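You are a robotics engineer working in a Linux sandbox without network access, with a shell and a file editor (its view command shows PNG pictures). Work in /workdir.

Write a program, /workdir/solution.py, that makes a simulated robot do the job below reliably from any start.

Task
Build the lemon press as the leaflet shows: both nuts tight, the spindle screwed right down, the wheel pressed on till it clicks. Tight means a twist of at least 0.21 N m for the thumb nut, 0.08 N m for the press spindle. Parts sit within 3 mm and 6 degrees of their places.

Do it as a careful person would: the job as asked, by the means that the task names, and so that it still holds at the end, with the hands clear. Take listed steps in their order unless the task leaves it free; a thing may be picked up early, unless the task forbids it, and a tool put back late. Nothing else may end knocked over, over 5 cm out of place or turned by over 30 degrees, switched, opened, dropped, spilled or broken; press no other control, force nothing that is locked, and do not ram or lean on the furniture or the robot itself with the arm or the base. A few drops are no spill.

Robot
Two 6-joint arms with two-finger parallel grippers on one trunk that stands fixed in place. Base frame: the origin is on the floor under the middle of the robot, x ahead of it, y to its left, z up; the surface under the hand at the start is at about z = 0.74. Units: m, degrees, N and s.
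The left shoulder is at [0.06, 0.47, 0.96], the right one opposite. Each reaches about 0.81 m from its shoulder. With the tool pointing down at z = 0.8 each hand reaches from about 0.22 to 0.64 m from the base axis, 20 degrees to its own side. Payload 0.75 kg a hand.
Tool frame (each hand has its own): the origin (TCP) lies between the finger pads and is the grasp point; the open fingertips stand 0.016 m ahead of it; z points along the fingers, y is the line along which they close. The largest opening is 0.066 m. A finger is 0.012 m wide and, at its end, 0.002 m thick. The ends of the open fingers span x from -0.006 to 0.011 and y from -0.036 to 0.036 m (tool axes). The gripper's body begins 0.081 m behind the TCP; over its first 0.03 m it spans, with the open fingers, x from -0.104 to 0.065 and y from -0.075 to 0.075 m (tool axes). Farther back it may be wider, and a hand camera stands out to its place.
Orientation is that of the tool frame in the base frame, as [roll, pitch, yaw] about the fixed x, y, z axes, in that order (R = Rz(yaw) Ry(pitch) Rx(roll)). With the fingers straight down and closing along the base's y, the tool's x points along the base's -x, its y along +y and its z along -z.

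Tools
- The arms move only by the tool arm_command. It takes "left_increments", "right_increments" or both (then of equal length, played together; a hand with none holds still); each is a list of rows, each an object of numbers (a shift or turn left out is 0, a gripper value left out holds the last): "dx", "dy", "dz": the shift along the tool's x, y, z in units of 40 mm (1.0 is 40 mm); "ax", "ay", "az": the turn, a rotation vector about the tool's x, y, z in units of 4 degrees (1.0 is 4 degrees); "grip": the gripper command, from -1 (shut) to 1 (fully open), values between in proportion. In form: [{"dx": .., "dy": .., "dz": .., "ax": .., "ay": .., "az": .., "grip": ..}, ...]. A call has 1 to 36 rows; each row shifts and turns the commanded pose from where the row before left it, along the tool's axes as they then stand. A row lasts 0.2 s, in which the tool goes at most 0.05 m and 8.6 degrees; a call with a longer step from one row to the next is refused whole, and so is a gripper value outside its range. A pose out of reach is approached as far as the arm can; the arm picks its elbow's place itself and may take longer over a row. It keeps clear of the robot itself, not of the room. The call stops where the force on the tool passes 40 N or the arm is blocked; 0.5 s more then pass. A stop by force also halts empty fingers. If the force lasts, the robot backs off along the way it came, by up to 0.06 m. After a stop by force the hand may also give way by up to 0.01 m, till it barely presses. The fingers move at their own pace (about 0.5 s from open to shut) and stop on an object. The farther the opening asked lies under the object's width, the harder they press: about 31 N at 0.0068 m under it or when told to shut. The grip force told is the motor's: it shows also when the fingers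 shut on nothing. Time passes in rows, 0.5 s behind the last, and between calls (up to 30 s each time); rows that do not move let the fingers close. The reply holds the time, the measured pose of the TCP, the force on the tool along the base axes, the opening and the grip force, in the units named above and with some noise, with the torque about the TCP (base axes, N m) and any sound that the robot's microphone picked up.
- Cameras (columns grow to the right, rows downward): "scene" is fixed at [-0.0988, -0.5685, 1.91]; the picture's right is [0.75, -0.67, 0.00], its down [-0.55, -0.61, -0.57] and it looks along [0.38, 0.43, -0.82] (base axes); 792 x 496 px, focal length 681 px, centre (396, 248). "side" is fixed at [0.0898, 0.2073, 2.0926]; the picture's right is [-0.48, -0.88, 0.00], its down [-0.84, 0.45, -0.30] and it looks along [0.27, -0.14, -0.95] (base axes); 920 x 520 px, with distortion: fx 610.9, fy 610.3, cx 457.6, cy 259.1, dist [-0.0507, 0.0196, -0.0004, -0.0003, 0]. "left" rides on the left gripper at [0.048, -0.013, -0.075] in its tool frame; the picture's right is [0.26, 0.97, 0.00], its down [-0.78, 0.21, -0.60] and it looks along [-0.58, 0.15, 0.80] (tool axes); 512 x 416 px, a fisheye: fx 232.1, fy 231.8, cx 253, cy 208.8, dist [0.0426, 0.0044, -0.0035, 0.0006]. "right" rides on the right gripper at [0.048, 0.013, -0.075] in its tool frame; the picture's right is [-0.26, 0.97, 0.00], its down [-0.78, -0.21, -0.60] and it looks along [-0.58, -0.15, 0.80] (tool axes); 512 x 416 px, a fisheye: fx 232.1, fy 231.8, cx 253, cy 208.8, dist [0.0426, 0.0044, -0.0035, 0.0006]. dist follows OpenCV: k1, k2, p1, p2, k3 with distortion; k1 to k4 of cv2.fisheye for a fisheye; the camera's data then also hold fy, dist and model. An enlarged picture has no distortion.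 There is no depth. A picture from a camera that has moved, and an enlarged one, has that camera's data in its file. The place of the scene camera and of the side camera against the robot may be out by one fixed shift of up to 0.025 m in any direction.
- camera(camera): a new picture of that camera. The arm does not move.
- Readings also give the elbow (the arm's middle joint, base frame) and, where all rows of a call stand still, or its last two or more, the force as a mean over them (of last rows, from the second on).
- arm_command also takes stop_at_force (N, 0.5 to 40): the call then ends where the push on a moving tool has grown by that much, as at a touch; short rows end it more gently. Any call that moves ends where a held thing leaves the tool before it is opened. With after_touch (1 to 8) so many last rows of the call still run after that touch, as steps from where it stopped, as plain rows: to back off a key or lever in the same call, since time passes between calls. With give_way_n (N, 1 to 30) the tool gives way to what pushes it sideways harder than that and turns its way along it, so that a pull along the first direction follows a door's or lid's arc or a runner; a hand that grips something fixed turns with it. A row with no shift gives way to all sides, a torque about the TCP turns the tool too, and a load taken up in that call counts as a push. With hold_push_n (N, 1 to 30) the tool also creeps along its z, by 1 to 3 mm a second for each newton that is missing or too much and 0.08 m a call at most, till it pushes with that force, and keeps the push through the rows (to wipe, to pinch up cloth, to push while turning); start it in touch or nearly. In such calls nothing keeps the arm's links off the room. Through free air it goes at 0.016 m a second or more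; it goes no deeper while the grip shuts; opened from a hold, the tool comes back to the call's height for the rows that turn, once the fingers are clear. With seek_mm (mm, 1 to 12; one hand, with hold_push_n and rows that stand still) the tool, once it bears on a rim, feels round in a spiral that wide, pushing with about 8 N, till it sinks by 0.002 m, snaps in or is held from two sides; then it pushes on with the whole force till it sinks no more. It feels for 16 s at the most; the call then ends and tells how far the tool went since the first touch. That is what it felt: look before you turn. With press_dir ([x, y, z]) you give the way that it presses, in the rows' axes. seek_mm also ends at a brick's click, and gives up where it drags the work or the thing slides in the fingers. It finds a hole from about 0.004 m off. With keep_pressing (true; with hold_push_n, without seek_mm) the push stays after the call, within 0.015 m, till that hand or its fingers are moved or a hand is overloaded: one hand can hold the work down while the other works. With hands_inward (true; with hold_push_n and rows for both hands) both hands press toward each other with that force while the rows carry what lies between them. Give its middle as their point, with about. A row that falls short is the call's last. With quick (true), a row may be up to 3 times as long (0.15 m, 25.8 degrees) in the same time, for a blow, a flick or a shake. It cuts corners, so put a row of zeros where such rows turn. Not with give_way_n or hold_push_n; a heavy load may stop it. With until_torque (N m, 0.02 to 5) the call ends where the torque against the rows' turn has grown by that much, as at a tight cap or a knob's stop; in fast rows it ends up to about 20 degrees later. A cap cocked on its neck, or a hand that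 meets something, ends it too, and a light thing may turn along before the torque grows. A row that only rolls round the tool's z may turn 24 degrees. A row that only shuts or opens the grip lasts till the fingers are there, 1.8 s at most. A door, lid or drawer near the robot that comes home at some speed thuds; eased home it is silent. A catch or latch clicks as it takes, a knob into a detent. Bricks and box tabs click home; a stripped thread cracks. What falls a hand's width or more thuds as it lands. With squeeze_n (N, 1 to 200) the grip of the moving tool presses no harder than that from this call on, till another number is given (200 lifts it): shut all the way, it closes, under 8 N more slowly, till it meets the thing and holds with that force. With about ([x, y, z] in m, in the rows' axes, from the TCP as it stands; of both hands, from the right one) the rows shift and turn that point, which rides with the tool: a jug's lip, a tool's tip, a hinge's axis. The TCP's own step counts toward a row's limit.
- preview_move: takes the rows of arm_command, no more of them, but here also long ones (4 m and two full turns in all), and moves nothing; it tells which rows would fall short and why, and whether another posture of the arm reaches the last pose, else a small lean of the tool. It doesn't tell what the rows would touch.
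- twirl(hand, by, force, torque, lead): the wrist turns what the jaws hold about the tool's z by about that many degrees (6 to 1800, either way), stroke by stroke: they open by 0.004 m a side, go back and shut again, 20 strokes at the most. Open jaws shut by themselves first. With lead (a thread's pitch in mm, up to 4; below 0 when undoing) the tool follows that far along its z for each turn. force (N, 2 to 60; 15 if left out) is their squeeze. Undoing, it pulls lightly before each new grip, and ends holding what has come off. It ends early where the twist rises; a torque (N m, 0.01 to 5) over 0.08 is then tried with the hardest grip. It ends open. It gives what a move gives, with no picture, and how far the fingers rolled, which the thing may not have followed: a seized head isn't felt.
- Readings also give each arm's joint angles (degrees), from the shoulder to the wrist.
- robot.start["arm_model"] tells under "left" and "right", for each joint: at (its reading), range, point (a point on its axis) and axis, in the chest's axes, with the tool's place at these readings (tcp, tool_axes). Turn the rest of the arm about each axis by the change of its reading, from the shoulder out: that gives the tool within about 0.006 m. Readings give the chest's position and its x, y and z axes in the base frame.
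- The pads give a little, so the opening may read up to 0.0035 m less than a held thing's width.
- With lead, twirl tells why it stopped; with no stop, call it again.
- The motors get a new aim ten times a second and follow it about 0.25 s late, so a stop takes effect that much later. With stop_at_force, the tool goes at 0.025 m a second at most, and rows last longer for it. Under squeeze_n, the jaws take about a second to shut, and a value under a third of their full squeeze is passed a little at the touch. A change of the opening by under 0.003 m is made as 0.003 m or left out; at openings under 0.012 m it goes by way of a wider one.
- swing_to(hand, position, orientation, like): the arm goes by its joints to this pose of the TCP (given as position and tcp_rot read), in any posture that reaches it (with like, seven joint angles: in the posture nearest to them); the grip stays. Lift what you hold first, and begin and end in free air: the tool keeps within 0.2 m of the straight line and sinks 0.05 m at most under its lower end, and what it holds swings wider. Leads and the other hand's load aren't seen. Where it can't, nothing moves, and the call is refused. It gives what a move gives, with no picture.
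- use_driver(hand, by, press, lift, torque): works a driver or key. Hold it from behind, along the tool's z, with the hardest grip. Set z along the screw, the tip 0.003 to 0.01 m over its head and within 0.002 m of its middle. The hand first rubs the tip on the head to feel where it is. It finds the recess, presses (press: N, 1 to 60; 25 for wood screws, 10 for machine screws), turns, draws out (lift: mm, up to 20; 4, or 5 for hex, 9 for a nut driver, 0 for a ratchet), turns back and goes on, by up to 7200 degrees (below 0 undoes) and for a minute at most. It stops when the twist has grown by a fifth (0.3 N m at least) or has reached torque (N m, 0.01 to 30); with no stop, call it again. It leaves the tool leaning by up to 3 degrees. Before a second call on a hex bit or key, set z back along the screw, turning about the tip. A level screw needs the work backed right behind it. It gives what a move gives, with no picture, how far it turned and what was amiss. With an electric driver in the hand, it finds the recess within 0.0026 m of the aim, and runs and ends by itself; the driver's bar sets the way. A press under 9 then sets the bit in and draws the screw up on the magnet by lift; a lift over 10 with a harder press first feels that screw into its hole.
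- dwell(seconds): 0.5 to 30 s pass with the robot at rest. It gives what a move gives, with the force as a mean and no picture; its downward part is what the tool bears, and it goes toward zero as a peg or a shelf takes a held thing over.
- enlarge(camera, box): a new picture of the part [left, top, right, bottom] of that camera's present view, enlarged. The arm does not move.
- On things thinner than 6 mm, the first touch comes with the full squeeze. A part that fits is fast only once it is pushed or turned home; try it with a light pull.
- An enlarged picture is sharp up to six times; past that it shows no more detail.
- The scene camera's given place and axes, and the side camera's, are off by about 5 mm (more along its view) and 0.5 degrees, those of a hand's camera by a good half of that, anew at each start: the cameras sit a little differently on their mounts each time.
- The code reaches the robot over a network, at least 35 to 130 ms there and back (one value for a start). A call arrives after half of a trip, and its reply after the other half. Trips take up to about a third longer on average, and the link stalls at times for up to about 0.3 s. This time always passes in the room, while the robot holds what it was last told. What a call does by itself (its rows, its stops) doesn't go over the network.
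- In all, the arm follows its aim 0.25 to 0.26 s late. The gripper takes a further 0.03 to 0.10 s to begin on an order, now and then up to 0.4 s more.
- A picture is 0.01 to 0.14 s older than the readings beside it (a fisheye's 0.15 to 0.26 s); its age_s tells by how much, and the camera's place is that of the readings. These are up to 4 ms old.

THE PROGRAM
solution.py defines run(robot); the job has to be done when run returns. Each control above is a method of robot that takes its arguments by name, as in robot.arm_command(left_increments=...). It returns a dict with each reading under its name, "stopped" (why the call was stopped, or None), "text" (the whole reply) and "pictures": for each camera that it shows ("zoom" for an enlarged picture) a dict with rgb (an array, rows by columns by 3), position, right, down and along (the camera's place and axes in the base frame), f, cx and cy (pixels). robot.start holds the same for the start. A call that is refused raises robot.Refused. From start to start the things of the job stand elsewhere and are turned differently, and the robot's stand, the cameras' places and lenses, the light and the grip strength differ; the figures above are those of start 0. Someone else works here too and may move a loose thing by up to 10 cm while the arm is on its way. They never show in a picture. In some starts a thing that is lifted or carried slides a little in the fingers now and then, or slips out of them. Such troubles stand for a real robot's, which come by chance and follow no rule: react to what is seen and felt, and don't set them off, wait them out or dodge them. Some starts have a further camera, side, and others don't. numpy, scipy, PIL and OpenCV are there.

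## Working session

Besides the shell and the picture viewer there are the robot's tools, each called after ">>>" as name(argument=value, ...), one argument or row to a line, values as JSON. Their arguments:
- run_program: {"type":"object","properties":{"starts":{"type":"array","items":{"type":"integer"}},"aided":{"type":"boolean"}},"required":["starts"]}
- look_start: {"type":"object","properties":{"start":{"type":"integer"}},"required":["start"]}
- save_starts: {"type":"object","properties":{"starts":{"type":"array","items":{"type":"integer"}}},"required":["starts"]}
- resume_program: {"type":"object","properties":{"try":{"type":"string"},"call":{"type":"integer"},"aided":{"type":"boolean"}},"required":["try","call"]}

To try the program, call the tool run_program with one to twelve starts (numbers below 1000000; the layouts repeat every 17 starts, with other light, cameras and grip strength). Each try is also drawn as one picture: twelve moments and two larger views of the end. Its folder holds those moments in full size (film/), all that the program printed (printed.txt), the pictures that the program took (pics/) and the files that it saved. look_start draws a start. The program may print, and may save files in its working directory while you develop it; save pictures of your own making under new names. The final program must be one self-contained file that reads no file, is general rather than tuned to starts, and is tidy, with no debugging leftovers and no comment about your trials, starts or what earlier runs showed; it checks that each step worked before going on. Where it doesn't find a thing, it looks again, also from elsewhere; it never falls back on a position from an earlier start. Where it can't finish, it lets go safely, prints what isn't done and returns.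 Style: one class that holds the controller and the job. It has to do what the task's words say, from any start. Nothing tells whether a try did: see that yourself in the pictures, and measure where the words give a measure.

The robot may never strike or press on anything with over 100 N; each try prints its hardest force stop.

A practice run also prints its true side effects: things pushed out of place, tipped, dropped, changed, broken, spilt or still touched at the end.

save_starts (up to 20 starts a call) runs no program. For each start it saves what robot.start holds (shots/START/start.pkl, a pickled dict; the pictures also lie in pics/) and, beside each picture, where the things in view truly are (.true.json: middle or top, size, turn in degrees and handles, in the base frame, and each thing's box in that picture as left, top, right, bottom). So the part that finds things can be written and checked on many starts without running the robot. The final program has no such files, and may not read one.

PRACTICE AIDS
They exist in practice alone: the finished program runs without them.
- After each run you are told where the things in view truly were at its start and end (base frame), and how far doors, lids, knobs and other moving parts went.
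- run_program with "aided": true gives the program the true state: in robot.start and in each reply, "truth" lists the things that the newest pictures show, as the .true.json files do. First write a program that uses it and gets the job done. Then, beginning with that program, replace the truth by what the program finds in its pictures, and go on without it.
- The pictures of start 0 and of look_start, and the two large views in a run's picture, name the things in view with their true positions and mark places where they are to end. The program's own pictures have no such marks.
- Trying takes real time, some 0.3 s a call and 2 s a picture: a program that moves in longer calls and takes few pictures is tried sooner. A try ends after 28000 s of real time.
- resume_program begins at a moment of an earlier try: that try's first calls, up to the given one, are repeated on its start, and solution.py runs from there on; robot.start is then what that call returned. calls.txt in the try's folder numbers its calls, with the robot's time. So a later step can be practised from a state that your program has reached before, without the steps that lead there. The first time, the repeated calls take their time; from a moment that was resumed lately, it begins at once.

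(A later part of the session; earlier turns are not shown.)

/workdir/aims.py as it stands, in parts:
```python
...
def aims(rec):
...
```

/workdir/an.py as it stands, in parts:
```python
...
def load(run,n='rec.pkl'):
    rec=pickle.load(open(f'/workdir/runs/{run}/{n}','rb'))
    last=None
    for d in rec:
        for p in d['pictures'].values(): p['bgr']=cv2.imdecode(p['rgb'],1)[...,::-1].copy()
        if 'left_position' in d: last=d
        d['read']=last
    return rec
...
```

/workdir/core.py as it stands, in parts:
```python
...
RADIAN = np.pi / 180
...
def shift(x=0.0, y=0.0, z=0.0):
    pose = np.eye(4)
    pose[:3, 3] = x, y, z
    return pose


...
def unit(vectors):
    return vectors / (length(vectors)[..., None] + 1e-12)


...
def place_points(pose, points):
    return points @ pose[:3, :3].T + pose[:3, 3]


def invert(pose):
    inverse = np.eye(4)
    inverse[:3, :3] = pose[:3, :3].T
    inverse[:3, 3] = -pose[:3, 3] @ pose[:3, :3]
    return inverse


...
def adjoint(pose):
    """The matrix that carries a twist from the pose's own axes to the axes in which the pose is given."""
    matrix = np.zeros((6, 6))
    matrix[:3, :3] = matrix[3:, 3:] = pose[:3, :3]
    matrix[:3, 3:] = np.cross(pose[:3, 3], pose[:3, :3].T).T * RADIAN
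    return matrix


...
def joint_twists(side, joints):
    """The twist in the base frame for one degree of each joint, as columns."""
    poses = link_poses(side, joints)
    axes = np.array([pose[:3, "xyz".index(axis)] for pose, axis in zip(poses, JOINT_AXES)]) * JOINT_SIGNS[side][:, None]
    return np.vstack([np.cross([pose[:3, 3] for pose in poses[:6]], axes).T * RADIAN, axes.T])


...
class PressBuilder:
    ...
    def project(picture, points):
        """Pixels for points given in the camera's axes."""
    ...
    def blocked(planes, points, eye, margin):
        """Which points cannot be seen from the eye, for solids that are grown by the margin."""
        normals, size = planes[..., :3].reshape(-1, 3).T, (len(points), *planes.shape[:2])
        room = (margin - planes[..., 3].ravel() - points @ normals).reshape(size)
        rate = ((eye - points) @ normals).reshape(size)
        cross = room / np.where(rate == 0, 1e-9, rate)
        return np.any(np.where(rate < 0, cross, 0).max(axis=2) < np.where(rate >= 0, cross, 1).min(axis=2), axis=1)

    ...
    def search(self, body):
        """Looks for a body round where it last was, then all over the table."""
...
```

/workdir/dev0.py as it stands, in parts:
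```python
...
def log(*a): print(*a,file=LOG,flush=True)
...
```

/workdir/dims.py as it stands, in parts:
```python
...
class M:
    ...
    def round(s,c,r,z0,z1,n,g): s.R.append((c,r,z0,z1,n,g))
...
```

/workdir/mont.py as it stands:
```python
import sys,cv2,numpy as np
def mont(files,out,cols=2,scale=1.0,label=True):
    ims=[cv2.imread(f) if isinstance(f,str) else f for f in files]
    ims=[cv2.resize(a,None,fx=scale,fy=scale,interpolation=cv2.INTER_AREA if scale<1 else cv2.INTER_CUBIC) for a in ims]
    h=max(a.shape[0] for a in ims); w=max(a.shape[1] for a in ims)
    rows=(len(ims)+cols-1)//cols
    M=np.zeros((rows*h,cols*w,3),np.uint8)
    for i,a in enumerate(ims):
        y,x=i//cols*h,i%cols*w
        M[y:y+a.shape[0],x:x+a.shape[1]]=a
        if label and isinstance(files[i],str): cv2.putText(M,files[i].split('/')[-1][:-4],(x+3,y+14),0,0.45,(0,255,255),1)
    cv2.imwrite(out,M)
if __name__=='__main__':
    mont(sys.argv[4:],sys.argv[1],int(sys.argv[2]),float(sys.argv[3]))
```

```bash
cd /workdir && cat > txt.py <<'E'
import pickle,sys
rec=pickle.load(open(f'runs/{sys.argv[1]}/rec.pkl','rb'))
for k,r in enumerate(rec):
    t=[l for l in r['text'].splitlines() if not l.startswith(('left','right','chest','time','stops so far'))]
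    ex=[x for x in r if x not in rec[1] and not x.startswith(('left','right','belief'))]
    if (t and r['call']!='camera') or ex: print(k,r['call'],t,[(x,r[x]) for x in ex])
E
python3 txt.py 016_start0 | cut -c1-330 | head -30; sed -n '/===== fit_wheel/,$p' runs/016_start0/log.txt | cut -c1-300 | sed -n '65,125p'; sed -n '/\[335\] confirm spindle/,/===== fit_wheel/p' runs/016_start0/log.txt | grep stroke | tr '\n' ' '
```

```text
0 start ['taken'] [('taken', ''), ('arm_model', {'left': {'at': [51.48, 14.9, 0.0, 81.08, -0.02, 84.72, 51.36], 'range': [[-175.0, 175.0], [-104.0, 70.0], [0.0, 0.0], [2.0, 178.0], [-175.0, 175.0], [-105.0, 126.0], [-175.0, 175.0]], 'point': [[0.06, 0.47, -0.048], [0.06, 0.47, 0.0], [0.06, 0.47, 0.0], [0.1439, 0.3646, 0.2746], [
3 camera ['taken'] [('taken', '')]
5 camera ['taken'] [('taken', '')]
10 camera ['taken'] [('taken', '')]
12 camera ['taken'] [('taken', '')]
14 camera ['taken'] [('taken', '')]
16 camera ['taken'] [('taken', '')]
23 camera ['taken'] [('taken', '')]
32 camera ['taken'] [('taken', '')]
36 camera ['taken'] [('taken', '')]
42 camera ['taken'] [('taken', '')]
51 camera ['taken'] [('taken', '')]
60 camera ['taken'] [('taken', '')]
69 camera ['taken'] [('taken', '')]
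78 camera ['taken'] [('taken', '')]
85 camera ['taken'] [('taken', '')]
88 arm_command ['stopped in row 12 (left hand): the torque grew by the amount asked; the commanded pose is now the measured one'] [('stopped in row 12 (left hand)', 'the torque grew by the amount asked; the commanded pose is now the measured one')]
92 camera ['taken'] [('taken', '')]
108 camera ['taken'] [('taken', '')]
110 camera ['taken'] [('taken', '')]
117 camera ['taken'] [('taken', '')]
119 camera ['taken'] [('taken', '')]
121 camera ['taken'] [('taken', '')]
123 camera ['taken'] [('taken', '')]
132 camera ['taken'] [('taken', '')]
136 camera ['taken'] [('taken', '')]
142 camera ['taken'] [('taken', '')]
147 camera ['taken'] [('taken', '')]
156 camera ['taken'] [('taken', '')]
165 camera ['taken'] [('taken', '')]
  [404] settle R -> None miss [ 0.5 -0.3  1.3] n4 
 [406] lower R -> 4.91 miss [-0.3  0.4  4.9] n2 
 [406 t1315]> line_up R . [   0.    0.   14. -165.    0.    0.] (0,0)
  [408] confirm wheel -> True [ 0.   0.  -0.   0.1 -0.1  0. ] [0.79, [0.52, 0.65, 0.35]] 
  [408] confirm base -> True [ 0.1 -0.2  0.1 -0.  -0.  -0. ] [0.93, [0.81, 0.71, 0.23]] 
  [408] confirm beam -> True [-0.  -0.  -0.1  0.  -0.   0. ] [0.86, [0.64, 0.61, 0.16]] 
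  [408] confirm spindle -> False [0. 0. 0. 0. 0. 0.] [0.61, [0.6, 0.2, 0.07]] 
  [412] settle R -> None miss [ 0.  -0.1  0.3] n4 
 [413] lower R -> -0.80 miss [-0.8 -0.9 -0.8] n1 
 [414] push R ->  F [6.5, 10.4, 8.6] T [-0.07, 0.0, 0.0] lead [ 0.13  0.15 -0.03  0.23  1.08  0.06] tcp [ 366.8   26.   921.5 -133.9    9.6  179.1] load [   1.3   -1.6  157.4 -165.1   -0.     0.4] stops so far: 2, the hardest at 43 N 
 [415] push R ->  F [9.0, 12.3, 21.4] T [-0.13, -0.02, 0.0] lead [0.2  1.69 1.08 0.23 0.96 0.1 ] tcp [ 366.9   26.   921.  -134.     9.6  178.8] load [   1.3   -1.6  156.9 -165.2   -0.3    0.5] stops so far: 2, the hardest at 43 N 
 [416] push R ->  F [10.8, 13.7, 30.2] T [0.12, -0.13, -0.04] lead [ 0.16  3.13  1.42  0.45  1.65 -0.06] tcp [ 367.1   26.   919.3 -134.2    9.7  178.7] load [   1.2   -1.4  155.2 -165.3   -0.5    0.5] heard: snap | stops so far: 2, the hardest at 43 N 
 TROUBLE push the arm was stopped: stopped in row 4 (right hand): the force on the tool passed its limit at 41 N (the readings are from after the stop); the commanded pose is now the measured one
[417 t1329]> recover
 [418] confirm wheel -> True [ 0.1 -0.3  0.5 -0.7  0.1 -0. ] [0.8, [0.51, 0.65, 0.32]] 
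[418] plan wheel -> <right cost 0.62 tilt 10/10 carry>  
[420] travel R -> None miss [ -1.8  -2.9 -28.2] n2 
[421] confirm wheel -> True [ 1.  -1.6 -1.4 -1.2 -0.3  0. ] [0.68, [0.54, 0.64, 0.27]] 
[421] confirm base -> True [ 0.3 -0.1  0.1  0.  -0.  -0. ] [0.94, [0.7, 0.65, 0.22]] 
[421] confirm beam -> True [ 0.  0.  0. -0.  0.  0.] [0.88, [0.48, 0.64, 0.07]] 
[421] confirm spindle -> False [0. 0. 0. 0. 0. 0.] [0.67, [0.62, 0.11, 0.0]] 
[421 t1332]> press_on R . [   0.    0.   14. -150.    0.    0.]
 [421 t1332]> line_up R . [   0.    0.   14. -150.    0.    0.] (0,0)
  [423] confirm wheel -> True [ 0.7 -1.  -1.8 -0.9 -0.8  0. ] [0.85, [0.53, 0.65, 0.29]] 
  [423] confirm base -> True [-0.   0.   0.1  0.   0.   0. ] [0.93, [0.72, 0.62, 0.22]] 
  [423] confirm beam -> True [ 0. -0. -0.  0.  0.  0.] [0.83, [0.46, 0.63, 0.06]] 
  [423] confirm spindle -> False [0. 0. 0. 0. 0. 0.] [0.7, [0.6, 0.1, 0.0]] 
  TROUBLE settle the arm was stopped: stopped in row 3 (right hand): the held thing left the tool; the commanded pose is now the measured one
[424 t1336]> recover
 [425] confirm wheel -> True [  2.1  -4.5 -20.5 -10.5  -2.9  -0.9] [0.41, 0.47, 0.66, [0.46, 0.82, 0.17]] 
[425] plan wheel -> None  
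[425 t1336]> set_aside wheel .
 [425] plan wheel -> <right cost 0.03 tilt 8/5 carry>  
 [425] plan wheel -> <right cost 0.60 tilt 15/15 carry>  
 [425] plan wheel -> <right cost 0.03 tilt 8/5 carry>  
 [427] travel R -> None miss [ 5.1  6.2 13.7] n2 
 TROUBLE set_aside the wheel is not in the fingers as it should be
[428 t1341]> recover
 [429] confirm wheel -> False [0. 0. 0. 0. 0. 0.] [0.0, 0.0, 0.0] 
 [429 t1341]> search wheel
  [430] travel R -> None miss [-0.7 -1.  11. ] n1 
  [432] travel R -> None miss [ 0.4  1.2 12.2] n1 
  [433] find wheel -> False [    0.     0. -5000.     0.     0.     0.] 
  [434] travel R -> None miss [-1.3  0.3 11.1] n1 
  [435] find wheel -> False [    0.     0. -5000.     0.     0.     0.] 
  [436] travel R -> None miss [-1.5 -0.6  5.8] n1 
  [438] travel L -> None miss [-3.6  2.9  1.1] n2 
  [440] travel L -> None miss [-1.3  1.9  1.3] n1 
  [442] travel L -> None miss [-0.8  1.5  0.3] n1 
  [444] travel L -> None miss [-0.3 -0.2 -1.4] n1 
  [446] travel L -> None miss [ 0.6 -0.3  2.9] n1 
  [447] travel R -> None miss [0.  1.7 8.3] n1 
  [449] travel R -> None miss [-0.4  2.1  7.7] n1 
  [451] travel R -> None miss [-0.4 -1.6  9.9] n1 
  [453] travel R -> None miss [-1.6 -0.8 12.4] n1 
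  [454] find wheel -> False [    0.     0. -5000.     0.     0.     0.] cpu1.5
  [455] travel R -> None miss [-1.4 -0.4  5.7] n1 
  [456] travel L -> None miss [-2.1  0.5 -1. ] n1 
  [458] travel L -> None miss [-0.8  0.9  2.8] n1 
  [460] travel L -> None miss [-0.8 -0.8  2. ] n1 
  [462] travel L -> None miss [0.4 2.  0.1] n1 
 [341] stroke L -> 0.15 wound 1   [342] stroke L -> 0.12 wound 3   [343] stroke L -> 0.14 wound 5   [344] stroke L -> 0.15 wound 7   [345] stroke L -> 0.13 wound 9   [346] stroke L -> 0.10 wound 11   [347] stroke L -> 0.16 wound 13   [348] stroke L -> 0.15 wound 15   [349] stroke L -> 0.19 wound 17   [350] stroke L -> 0.17 wound 18   [351] stroke L -> 0.15 wound 21   [352] stroke L -> 0.18 wound 22   [353] stroke L -> 0.16 wound 24  
```

```bash
cd /workdir && python3 show.py 016_start0 233 247 253 262 335 373 383 400 -o -n 4 -s 0.8
```

```text
(no output)
```

View /workdir/v/a.png

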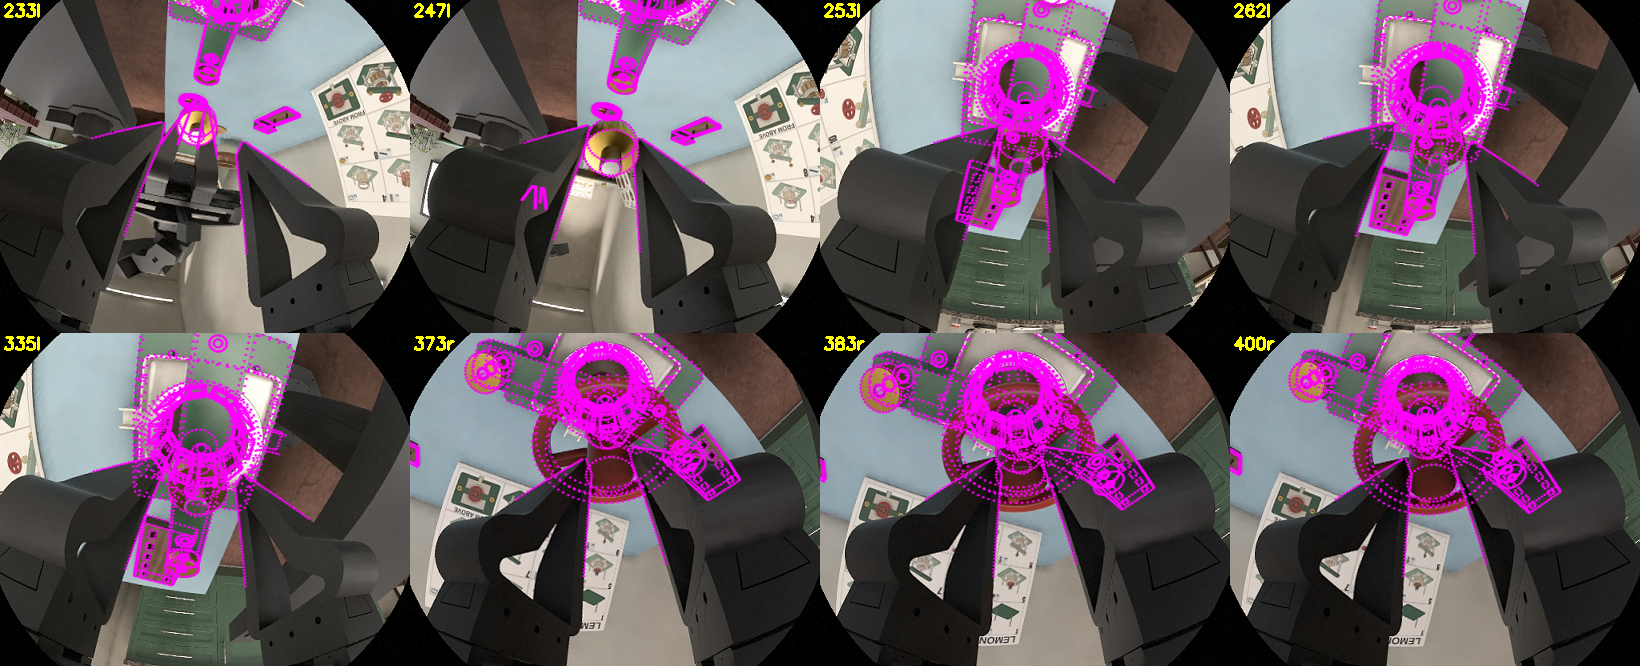

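```bash
cd /workdir && sed -i "s/'stops so far'))/'stops so far','taken'))/; s/if (t and r\['call'\]!='camera') or ex: print.*/if t and k: print(k,r['call'],t)/" txt.py && for r in 016_start0 011_start0; do python3 txt.py $r | cut -c1-260; done; python3 show.py 016_start0 262 335 373 383 418 425 -n 3 -s 2 -c 120,50,390,300; python3 aims.py 016_start0 right 377-382 413-417 2>&1 | cut -c1-250
```

```text
88 arm_command ['stopped in row 12 (left hand): the torque grew by the amount asked; the commanded pose is now the measured one']
189 arm_command ['stopped in row 9 (right hand): the torque grew by the amount asked; the commanded pose is now the measured one']
331 arm_command ['stopped in row 9 (left hand): the torque grew by the amount asked; the commanded pose is now the measured one']
382 arm_command ['heard: snap', 'stopped in row 4 (right hand): the force on the tool passed its limit at 43 N (the readings are from after the stop); the commanded pose is now the measured one']
385 arm_command ['heard: pop']
394 arm_command ['heard: snap', 'stopped in row 3 (right hand): the force on the tool passed its limit at 40 N (the readings are from after the stop); the commanded pose is now the measured one']
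397 arm_command ['heard: pop']
416 arm_command ['heard: snap']
417 arm_command ['stopped in row 4 (right hand): the force on the tool passed its limit at 41 N (the readings are from after the stop); the commanded pose is now the measured one']
424 arm_command ['stopped in row 3 (right hand): the held thing left the tool; the commanded pose is now the measured one']
426 swing_to ['stopped (right hand): the held thing left the tool; the commanded pose is now the measured one']
532 twirl ['fingers rolled: 110.0', 'strokes: 2', 'stopped: the grip shut on nothing']
559 twirl ['fingers rolled: 441.0', 'strokes: 4']
561 twirl ['stopped: the force on the tool changed by as much as was asked; the commanded pose is now the measured one', 'fingers rolled: 450.0', 'strokes: 3']
378 t1283.1 n4 daim [-0.22  2.61  1.2   0.   -1.34 -0.13] dq [ 0.04  0.33  0.89 -0.31 -1.25  0.02] lead [-0.12 -0.49  0.58 -0.01 -0.57  0.21] F [2.1 3.2 1.5]
379 t1284.5 n4 daim [ 0.2   0.8   0.05  0.7   1.19 -0.19] dq [-0.09  0.41  0.52  0.38 -0.09  0.02] lead [ 0.18 -0.1   0.11  0.31  0.71 -0.01] F [-0.6 -1.6  2.3]
380 t1286.0 n4 daim [-0.09  1.8   1.2   0.75  0.3   0.05] dq [-0.05  0.11 -0.14  0.14  0.1  -0.1 ] lead [0.14 1.59 1.45 0.92 0.91 0.14] F [ 7.6  8.6 21.5]
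381 t1287.4 n4 daim [-0.05  1.52  0.55  0.51  0.53 -0.07] dq [-0.2   0.28 -0.03  0.76  0.29  0.24] lead [ 0.29  2.83  2.03  0.67  1.15 -0.16] F [ 5.1  5.1 22.7]
382 t1289.2 n4 daim [-0.2   1.67  0.64  0.76  0.64  0.24] dq [-0.33 -0.01  0.39  0.83 -0.27 -0.01] lead [0.41 4.52 2.28 0.6  2.06 0.08] F [2.1 2.1 1.8]

414 t1324.5 n4 daim [-0.07  3.01  0.82  0.28  0.69  0.04] dq [-0.04  0.09  0.61  0.13 -0.62 -0.05] lead [ 0.13  0.15 -0.03  0.23  1.08  0.06] F [ 6.5 10.4  8.6]
415 t1326.0 n4 daim [-0.04  1.49  1.27  0.3  -0.3  -0.04] dq [-0.11 -0.04  0.16  0.3  -0.18 -0.08] lead [0.2  1.69 1.08 0.23 0.96 0.1 ] F [ 9.  12.3 21.4]
416 t1327.4 n4 daim [-0.11  1.36  0.83  0.37  0.14 -0.07] dq [-0.07 -0.08  0.49  0.15 -0.55  0.09] lead [ 0.16  3.13  1.42  0.45  1.65 -0.06] F [10.8 13.7 30.2]
417 t1328.7 n4 daim [-0.07  1.32  1.17  0.23 -0.21  0.11] dq [-0.03 -0.22  0.36  0.06 -0.26  0.05] lead [ 0.12  4.67  2.23  0.62  1.7  -0.  ] F [-0.8 -1.1 -1.4]
```

View /workdir/v/a.png

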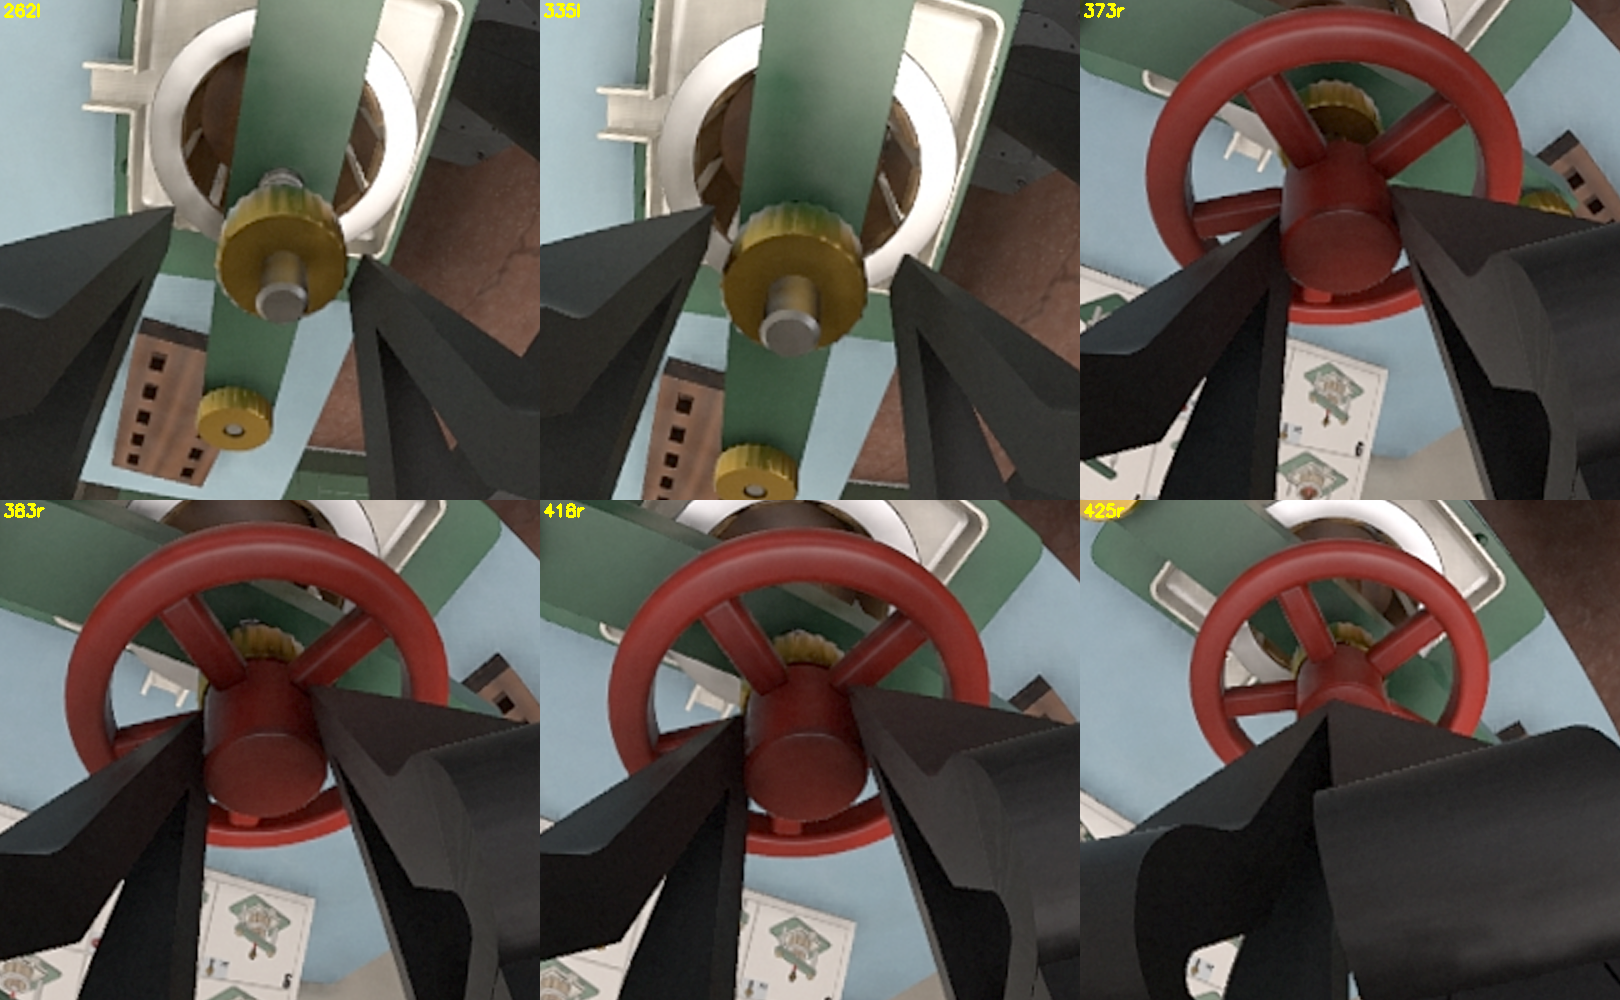

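```bash
cd /workdir
cat > t30.py <<'E'
from aims import *
rec=pickle.load(open('runs/016_start0/rec.pkl','rb')); 
A=aims(rec)
import re
rows=[l for l in open('runs/016_start0/log.txt') if '] push R' in l]
D=[]
for l in rows:
    k=int(re.search(r'\[(\d+)\] push',l).group(1)); lead=np.array(re.search(r'lead \[(.*?)\]',l).group(1).split(),float)
    c,m,n,f,t,w,T=A[k]['right']; J=adjoint(shift(*-T[:3,3]))@joint_twists('right',m)
    tau=J[:3].T@f/1000/RADIAN+J[3:].T@t; print(k,lead,-tau,f); D.append(np.r_[lead,-tau])
D=np.array(D)
for j in range(6): print(j,np.polyfit(D[:,j],D[:,6+j],1))
print(m,J[2]/RADIAN/1000)
E
python3 t30.py
```

```text
379 [ 0.18 -0.1   0.11  0.31  0.71 -0.01] [0.15 1.68 0.81 0.08 0.17 0.02] [-0.6 -1.6  2.3]
380 [0.14 1.59 1.45 0.92 0.91 0.14] [ 1.19 13.13 10.12  0.73  3.36  0.01] [ 7.6  8.6 21.5]
381 [ 0.29  2.83  2.03  0.67  1.15 -0.16] [ 0.98 13.99  9.84  0.62  2.85  0.03] [ 5.1  5.1 22.7]
391 [0.11 0.18 0.23 0.27 0.86 0.04] [0.64 4.41 4.68 0.24 2.33 0.01] [6.4 8.3 6.9]
392 [ 0.18  1.73  1.12  0.4   1.15 -0.11] [ 0.98 12.11 10.    0.41  3.84  0.01] [ 8.6 10.8 19.3]
393 [0.12 3.13 1.9  0.62 1.47 0.04] [ 0.86 16.94 13.11  0.49  4.56  0.01] [ 8.9 11.8 27.2]
414 [ 0.13  0.15 -0.03  0.23  1.08  0.06] [0.07 5.44 5.44 0.1  2.68 0.01] [ 6.5 10.4  8.6]
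415 [0.2  1.69 1.08 0.23 0.96 0.1 ] [ 0.74 13.04 10.36  0.39  3.72  0.02] [ 9.  12.3 21.4]
416 [ 0.16  3.13  1.42  0.45  1.65 -0.06] [ 1.25 18.6  14.11  0.51  4.76 -0.03] [10.8 13.7 30.2]
0 [1.4  0.53]
1 [4.38 4.06]
2 [4.63 3.92]
3 [0.8  0.03]
4 [ 3.77 -1.02]
5 [-0.    0.01]
[58.68 43.56 49.77 -0.49 75.3  12.46] [ 0.   -0.59 -0.34 -0.   -0.04 -0.  ]
```

```bash
cd /workdir && python3 - <<'E'
import pickle,numpy as np,cv2
from core import *
np.set_printoptions(precision=2,suppress=True,linewidth=200)
rec=pickle.load(open('runs/016_start0/rec.pkl','rb'))
print([(r['right_grip_width'],r['right_grip_force']) for r in rec[422:430]], rec[416]['heard'], rec[416].keys())
b=PressBuilder(Record(start=dict(rec[0])))
b.__dict__.update(pickle.load(open('runs/016_start0/after_fit_nuts_215.pkl','rb')))
for k in (218,228,233,247,253,262,298,335):
    r=rec[k]; (c,p),=r['pictures'].items(); rgb=cv2.GaussianBlur(cv2.imdecode(p['rgb'],1).astype(np.float32),(0,0),.7)
    B=r['belief']; cam=[T for kd,T in B if kd=='camera'][c=='right']; T=[T for kd,T in B if kd=='spindle'][0]; sh=b.spindle.shape
    pose=invert(cam)@T; f=np.sum(unit(invert(pose)[:3,3]-sh.skin)*sh.normals,axis=1)>.3; f&=~b.blocked(sh.planes,sh.skin,invert(pose)[:3,3],-.35)
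    im=np.log(rgb+8); F=np.dstack([im[...,0]-im[...,1],im[...,2]-im[...,1],im[...,1]])-b.arms[c].table_colour
    for name in ('brass','steel'):
        u=np.int32(b.project(p,place_points(pose,sh.skin[f&(sh.colours==name)]))+.5); v=F[u[:,1],u[:,0]]; print(k,name,len(v),np.percentile(v,[20,50,80],axis=0).T.tolist().__repr__()[:0],np.percentile(v,[20,50,80],axis=0).T.ravel())
E
grep -h -A1 "close_in . pan" -A12 runs/011_start0/log.txt | grep set_grip; grep set_grip runs/011_start0/log.txt | awk '$7>20{print $5,$6}' | tr '\n' ' '; grep set_grip runs/011_start0/log.txt | head -5
```

```text
  [129] set_grip R ->  open 0.6 f 30.2 
open 28.8 open 39.7 open 28.8 open 39.7 open 7.7 open 7.7 open 25.6 open 25.6 open 0.6 open 12.5 open 8.0 open 18.9 open 8.0 open 18.9 open 8.0 open 18.9 open 8.0 open 18.9 open 8.0 open 18.9 open 8.0 open 18.9 open 8.0 open 18.9 open 8.0 open 18.9 open 8.0 open 18.9 open 8.0 open 18.9 open 11.5 open 21.4 open 26.9 open 37.8 open 16.6 open 27.8 open 16.6 open 27.8 open 29.8 open 39.7 open 28.8 open 44.5 open 28.8 open 44.2     [53] set_grip L ->  open 28.8 f 30.9 
   [67] set_grip L ->  open 39.7 f 0.0 
    [77] set_grip R ->  open 28.8 f 30.7 
   [90] set_grip R ->  open 39.7 f 0.0 
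  [99] set_grip L ->  open 7.7 f 31.1 Traceback (most recent call last):
  File "<stdin>", line 5, in <module>
KeyError: 'right_grip_width'
```

```bash
cd /workdir && python3 - <<'E'
import pickle,numpy as np,cv2
from core import *
np.set_printoptions(precision=2,suppress=True,linewidth=200)
rec=pickle.load(open('runs/016_start0/rec.pkl','rb'))
print([(r.get('right_grip_width'),r.get('right_grip_force')) for r in rec[422:430]], rec[416]['heard'], rec[418].keys())
r11=pickle.load(open('runs/011_start0/rec.pkl','rb')); print([r.get('right_grip_width') for r in r11[128:146]])
b=PressBuilder(Record(start=dict(rec[0])))
b.__dict__.update(pickle.load(open('runs/016_start0/after_fit_nuts_215.pkl','rb')))
for k in (218,228,233,247,253,262,298,335):
    r=rec[k]; (c,p),=r['pictures'].items(); rgb=cv2.GaussianBlur(cv2.imdecode(p['rgb'],1).astype(np.float32),(0,0),.7)
    B=r['belief']; cam=[T for kd,T in B if kd=='camera'][c=='right']; T=[T for kd,T in B if kd=='spindle'][0]; sh=b.spindle.shape
    pose=invert(cam)@T; f=np.sum(unit(invert(pose)[:3,3]-sh.skin)*sh.normals,axis=1)>.3; f&=~b.blocked(sh.planes,sh.skin,invert(pose)[:3,3],-.35)
    im=np.log(rgb+8); F=np.dstack([im[...,0]-im[...,1],im[...,2]-im[...,1],im[...,1]])-b.arms[c].table_colour
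    for name in ('brass','steel'):
        u=np.int32(b.project(p,place_points(pose,sh.skin[f&(sh.colours==name)]))+.5); v=F[u[:,1],u[:,0]]; print(k,name,len(v),np.percentile(v,[20,50,80],axis=0).T.ravel())
E
```

```text
[(0.0224, 31.1), (None, None), (0.0, 24.3), (None, None), (0.0, 24.0), (0.0, 24.2), (None, None), (None, None)] snap dict_keys(['stopped', 'text', 'taken', 'call', 'args', 'tag', 'pictures', 'belief'])
[0.0163, 0.0006, 0.0006, None, 0.0006, 0.0006, None, 0.0006, None, 0.0006, 0.0006, 0.0006, 0.0006, 0.0006, 0.0006, 0.0006, 0.0125, 0.0125]
218 brass 60 [ 0.29  0.38  0.43 -0.97 -0.85 -0.7  -0.75 -0.69 -0.48]
218 steel 114 [ 0.08  0.14  0.19 -0.1  -0.08 -0.03 -0.82 -0.64 -0.53]
228 brass 60 [ 0.3   0.4   0.44 -1.02 -0.89 -0.67 -1.05 -0.7  -0.54]
228 steel 107 [ 0.1   0.18  0.2  -0.12 -0.08 -0.05 -1.56 -1.01 -0.67]
233 brass 67 [ 0.17  0.3   0.4  -0.9  -0.71 -0.34 -0.55  0.05  0.34]
233 steel 28 [ 0.17  0.28  0.45 -0.79 -0.23 -0.08 -1.28 -0.85  0.35]
247 brass 90 [ 0.21  0.38  0.44 -0.94 -0.8  -0.54 -1.06 -0.55 -0.06]
247 steel 50 [ 0.17  0.2   0.44 -0.58 -0.15 -0.08 -1.39 -0.89 -0.22]
253 brass 95 [ 0.25  0.42  0.47 -1.01 -0.87 -0.5  -1.62 -1.35 -0.7 ]
253 steel 55 [ 0.14  0.17  0.26 -0.27 -0.16 -0.11 -1.27 -0.89 -0.65]
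262 brass 95 [ 0.23  0.39  0.46 -1.03 -0.9  -0.43 -1.36 -1.13 -0.73]
262 steel 58 [-0.02  0.16  0.23 -0.43 -0.25 -0.13 -1.12 -0.93 -0.75]
298 brass 85 [ 0.18  0.43  0.46 -1.05 -0.95 -0.59 -1.42 -1.27 -0.97]
298 steel 45 [-0.07  0.2   0.31 -0.38 -0.25 -0.17 -1.21 -1.13 -0.98]
335 brass 86 [ 0.13  0.43  0.46 -1.05 -0.96 -0.66 -1.43 -1.29 -1.02]
335 steel 49 [-0.21  0.21  0.35 -0.52 -0.34 -0.18 -1.38 -1.11 -0.98]
```

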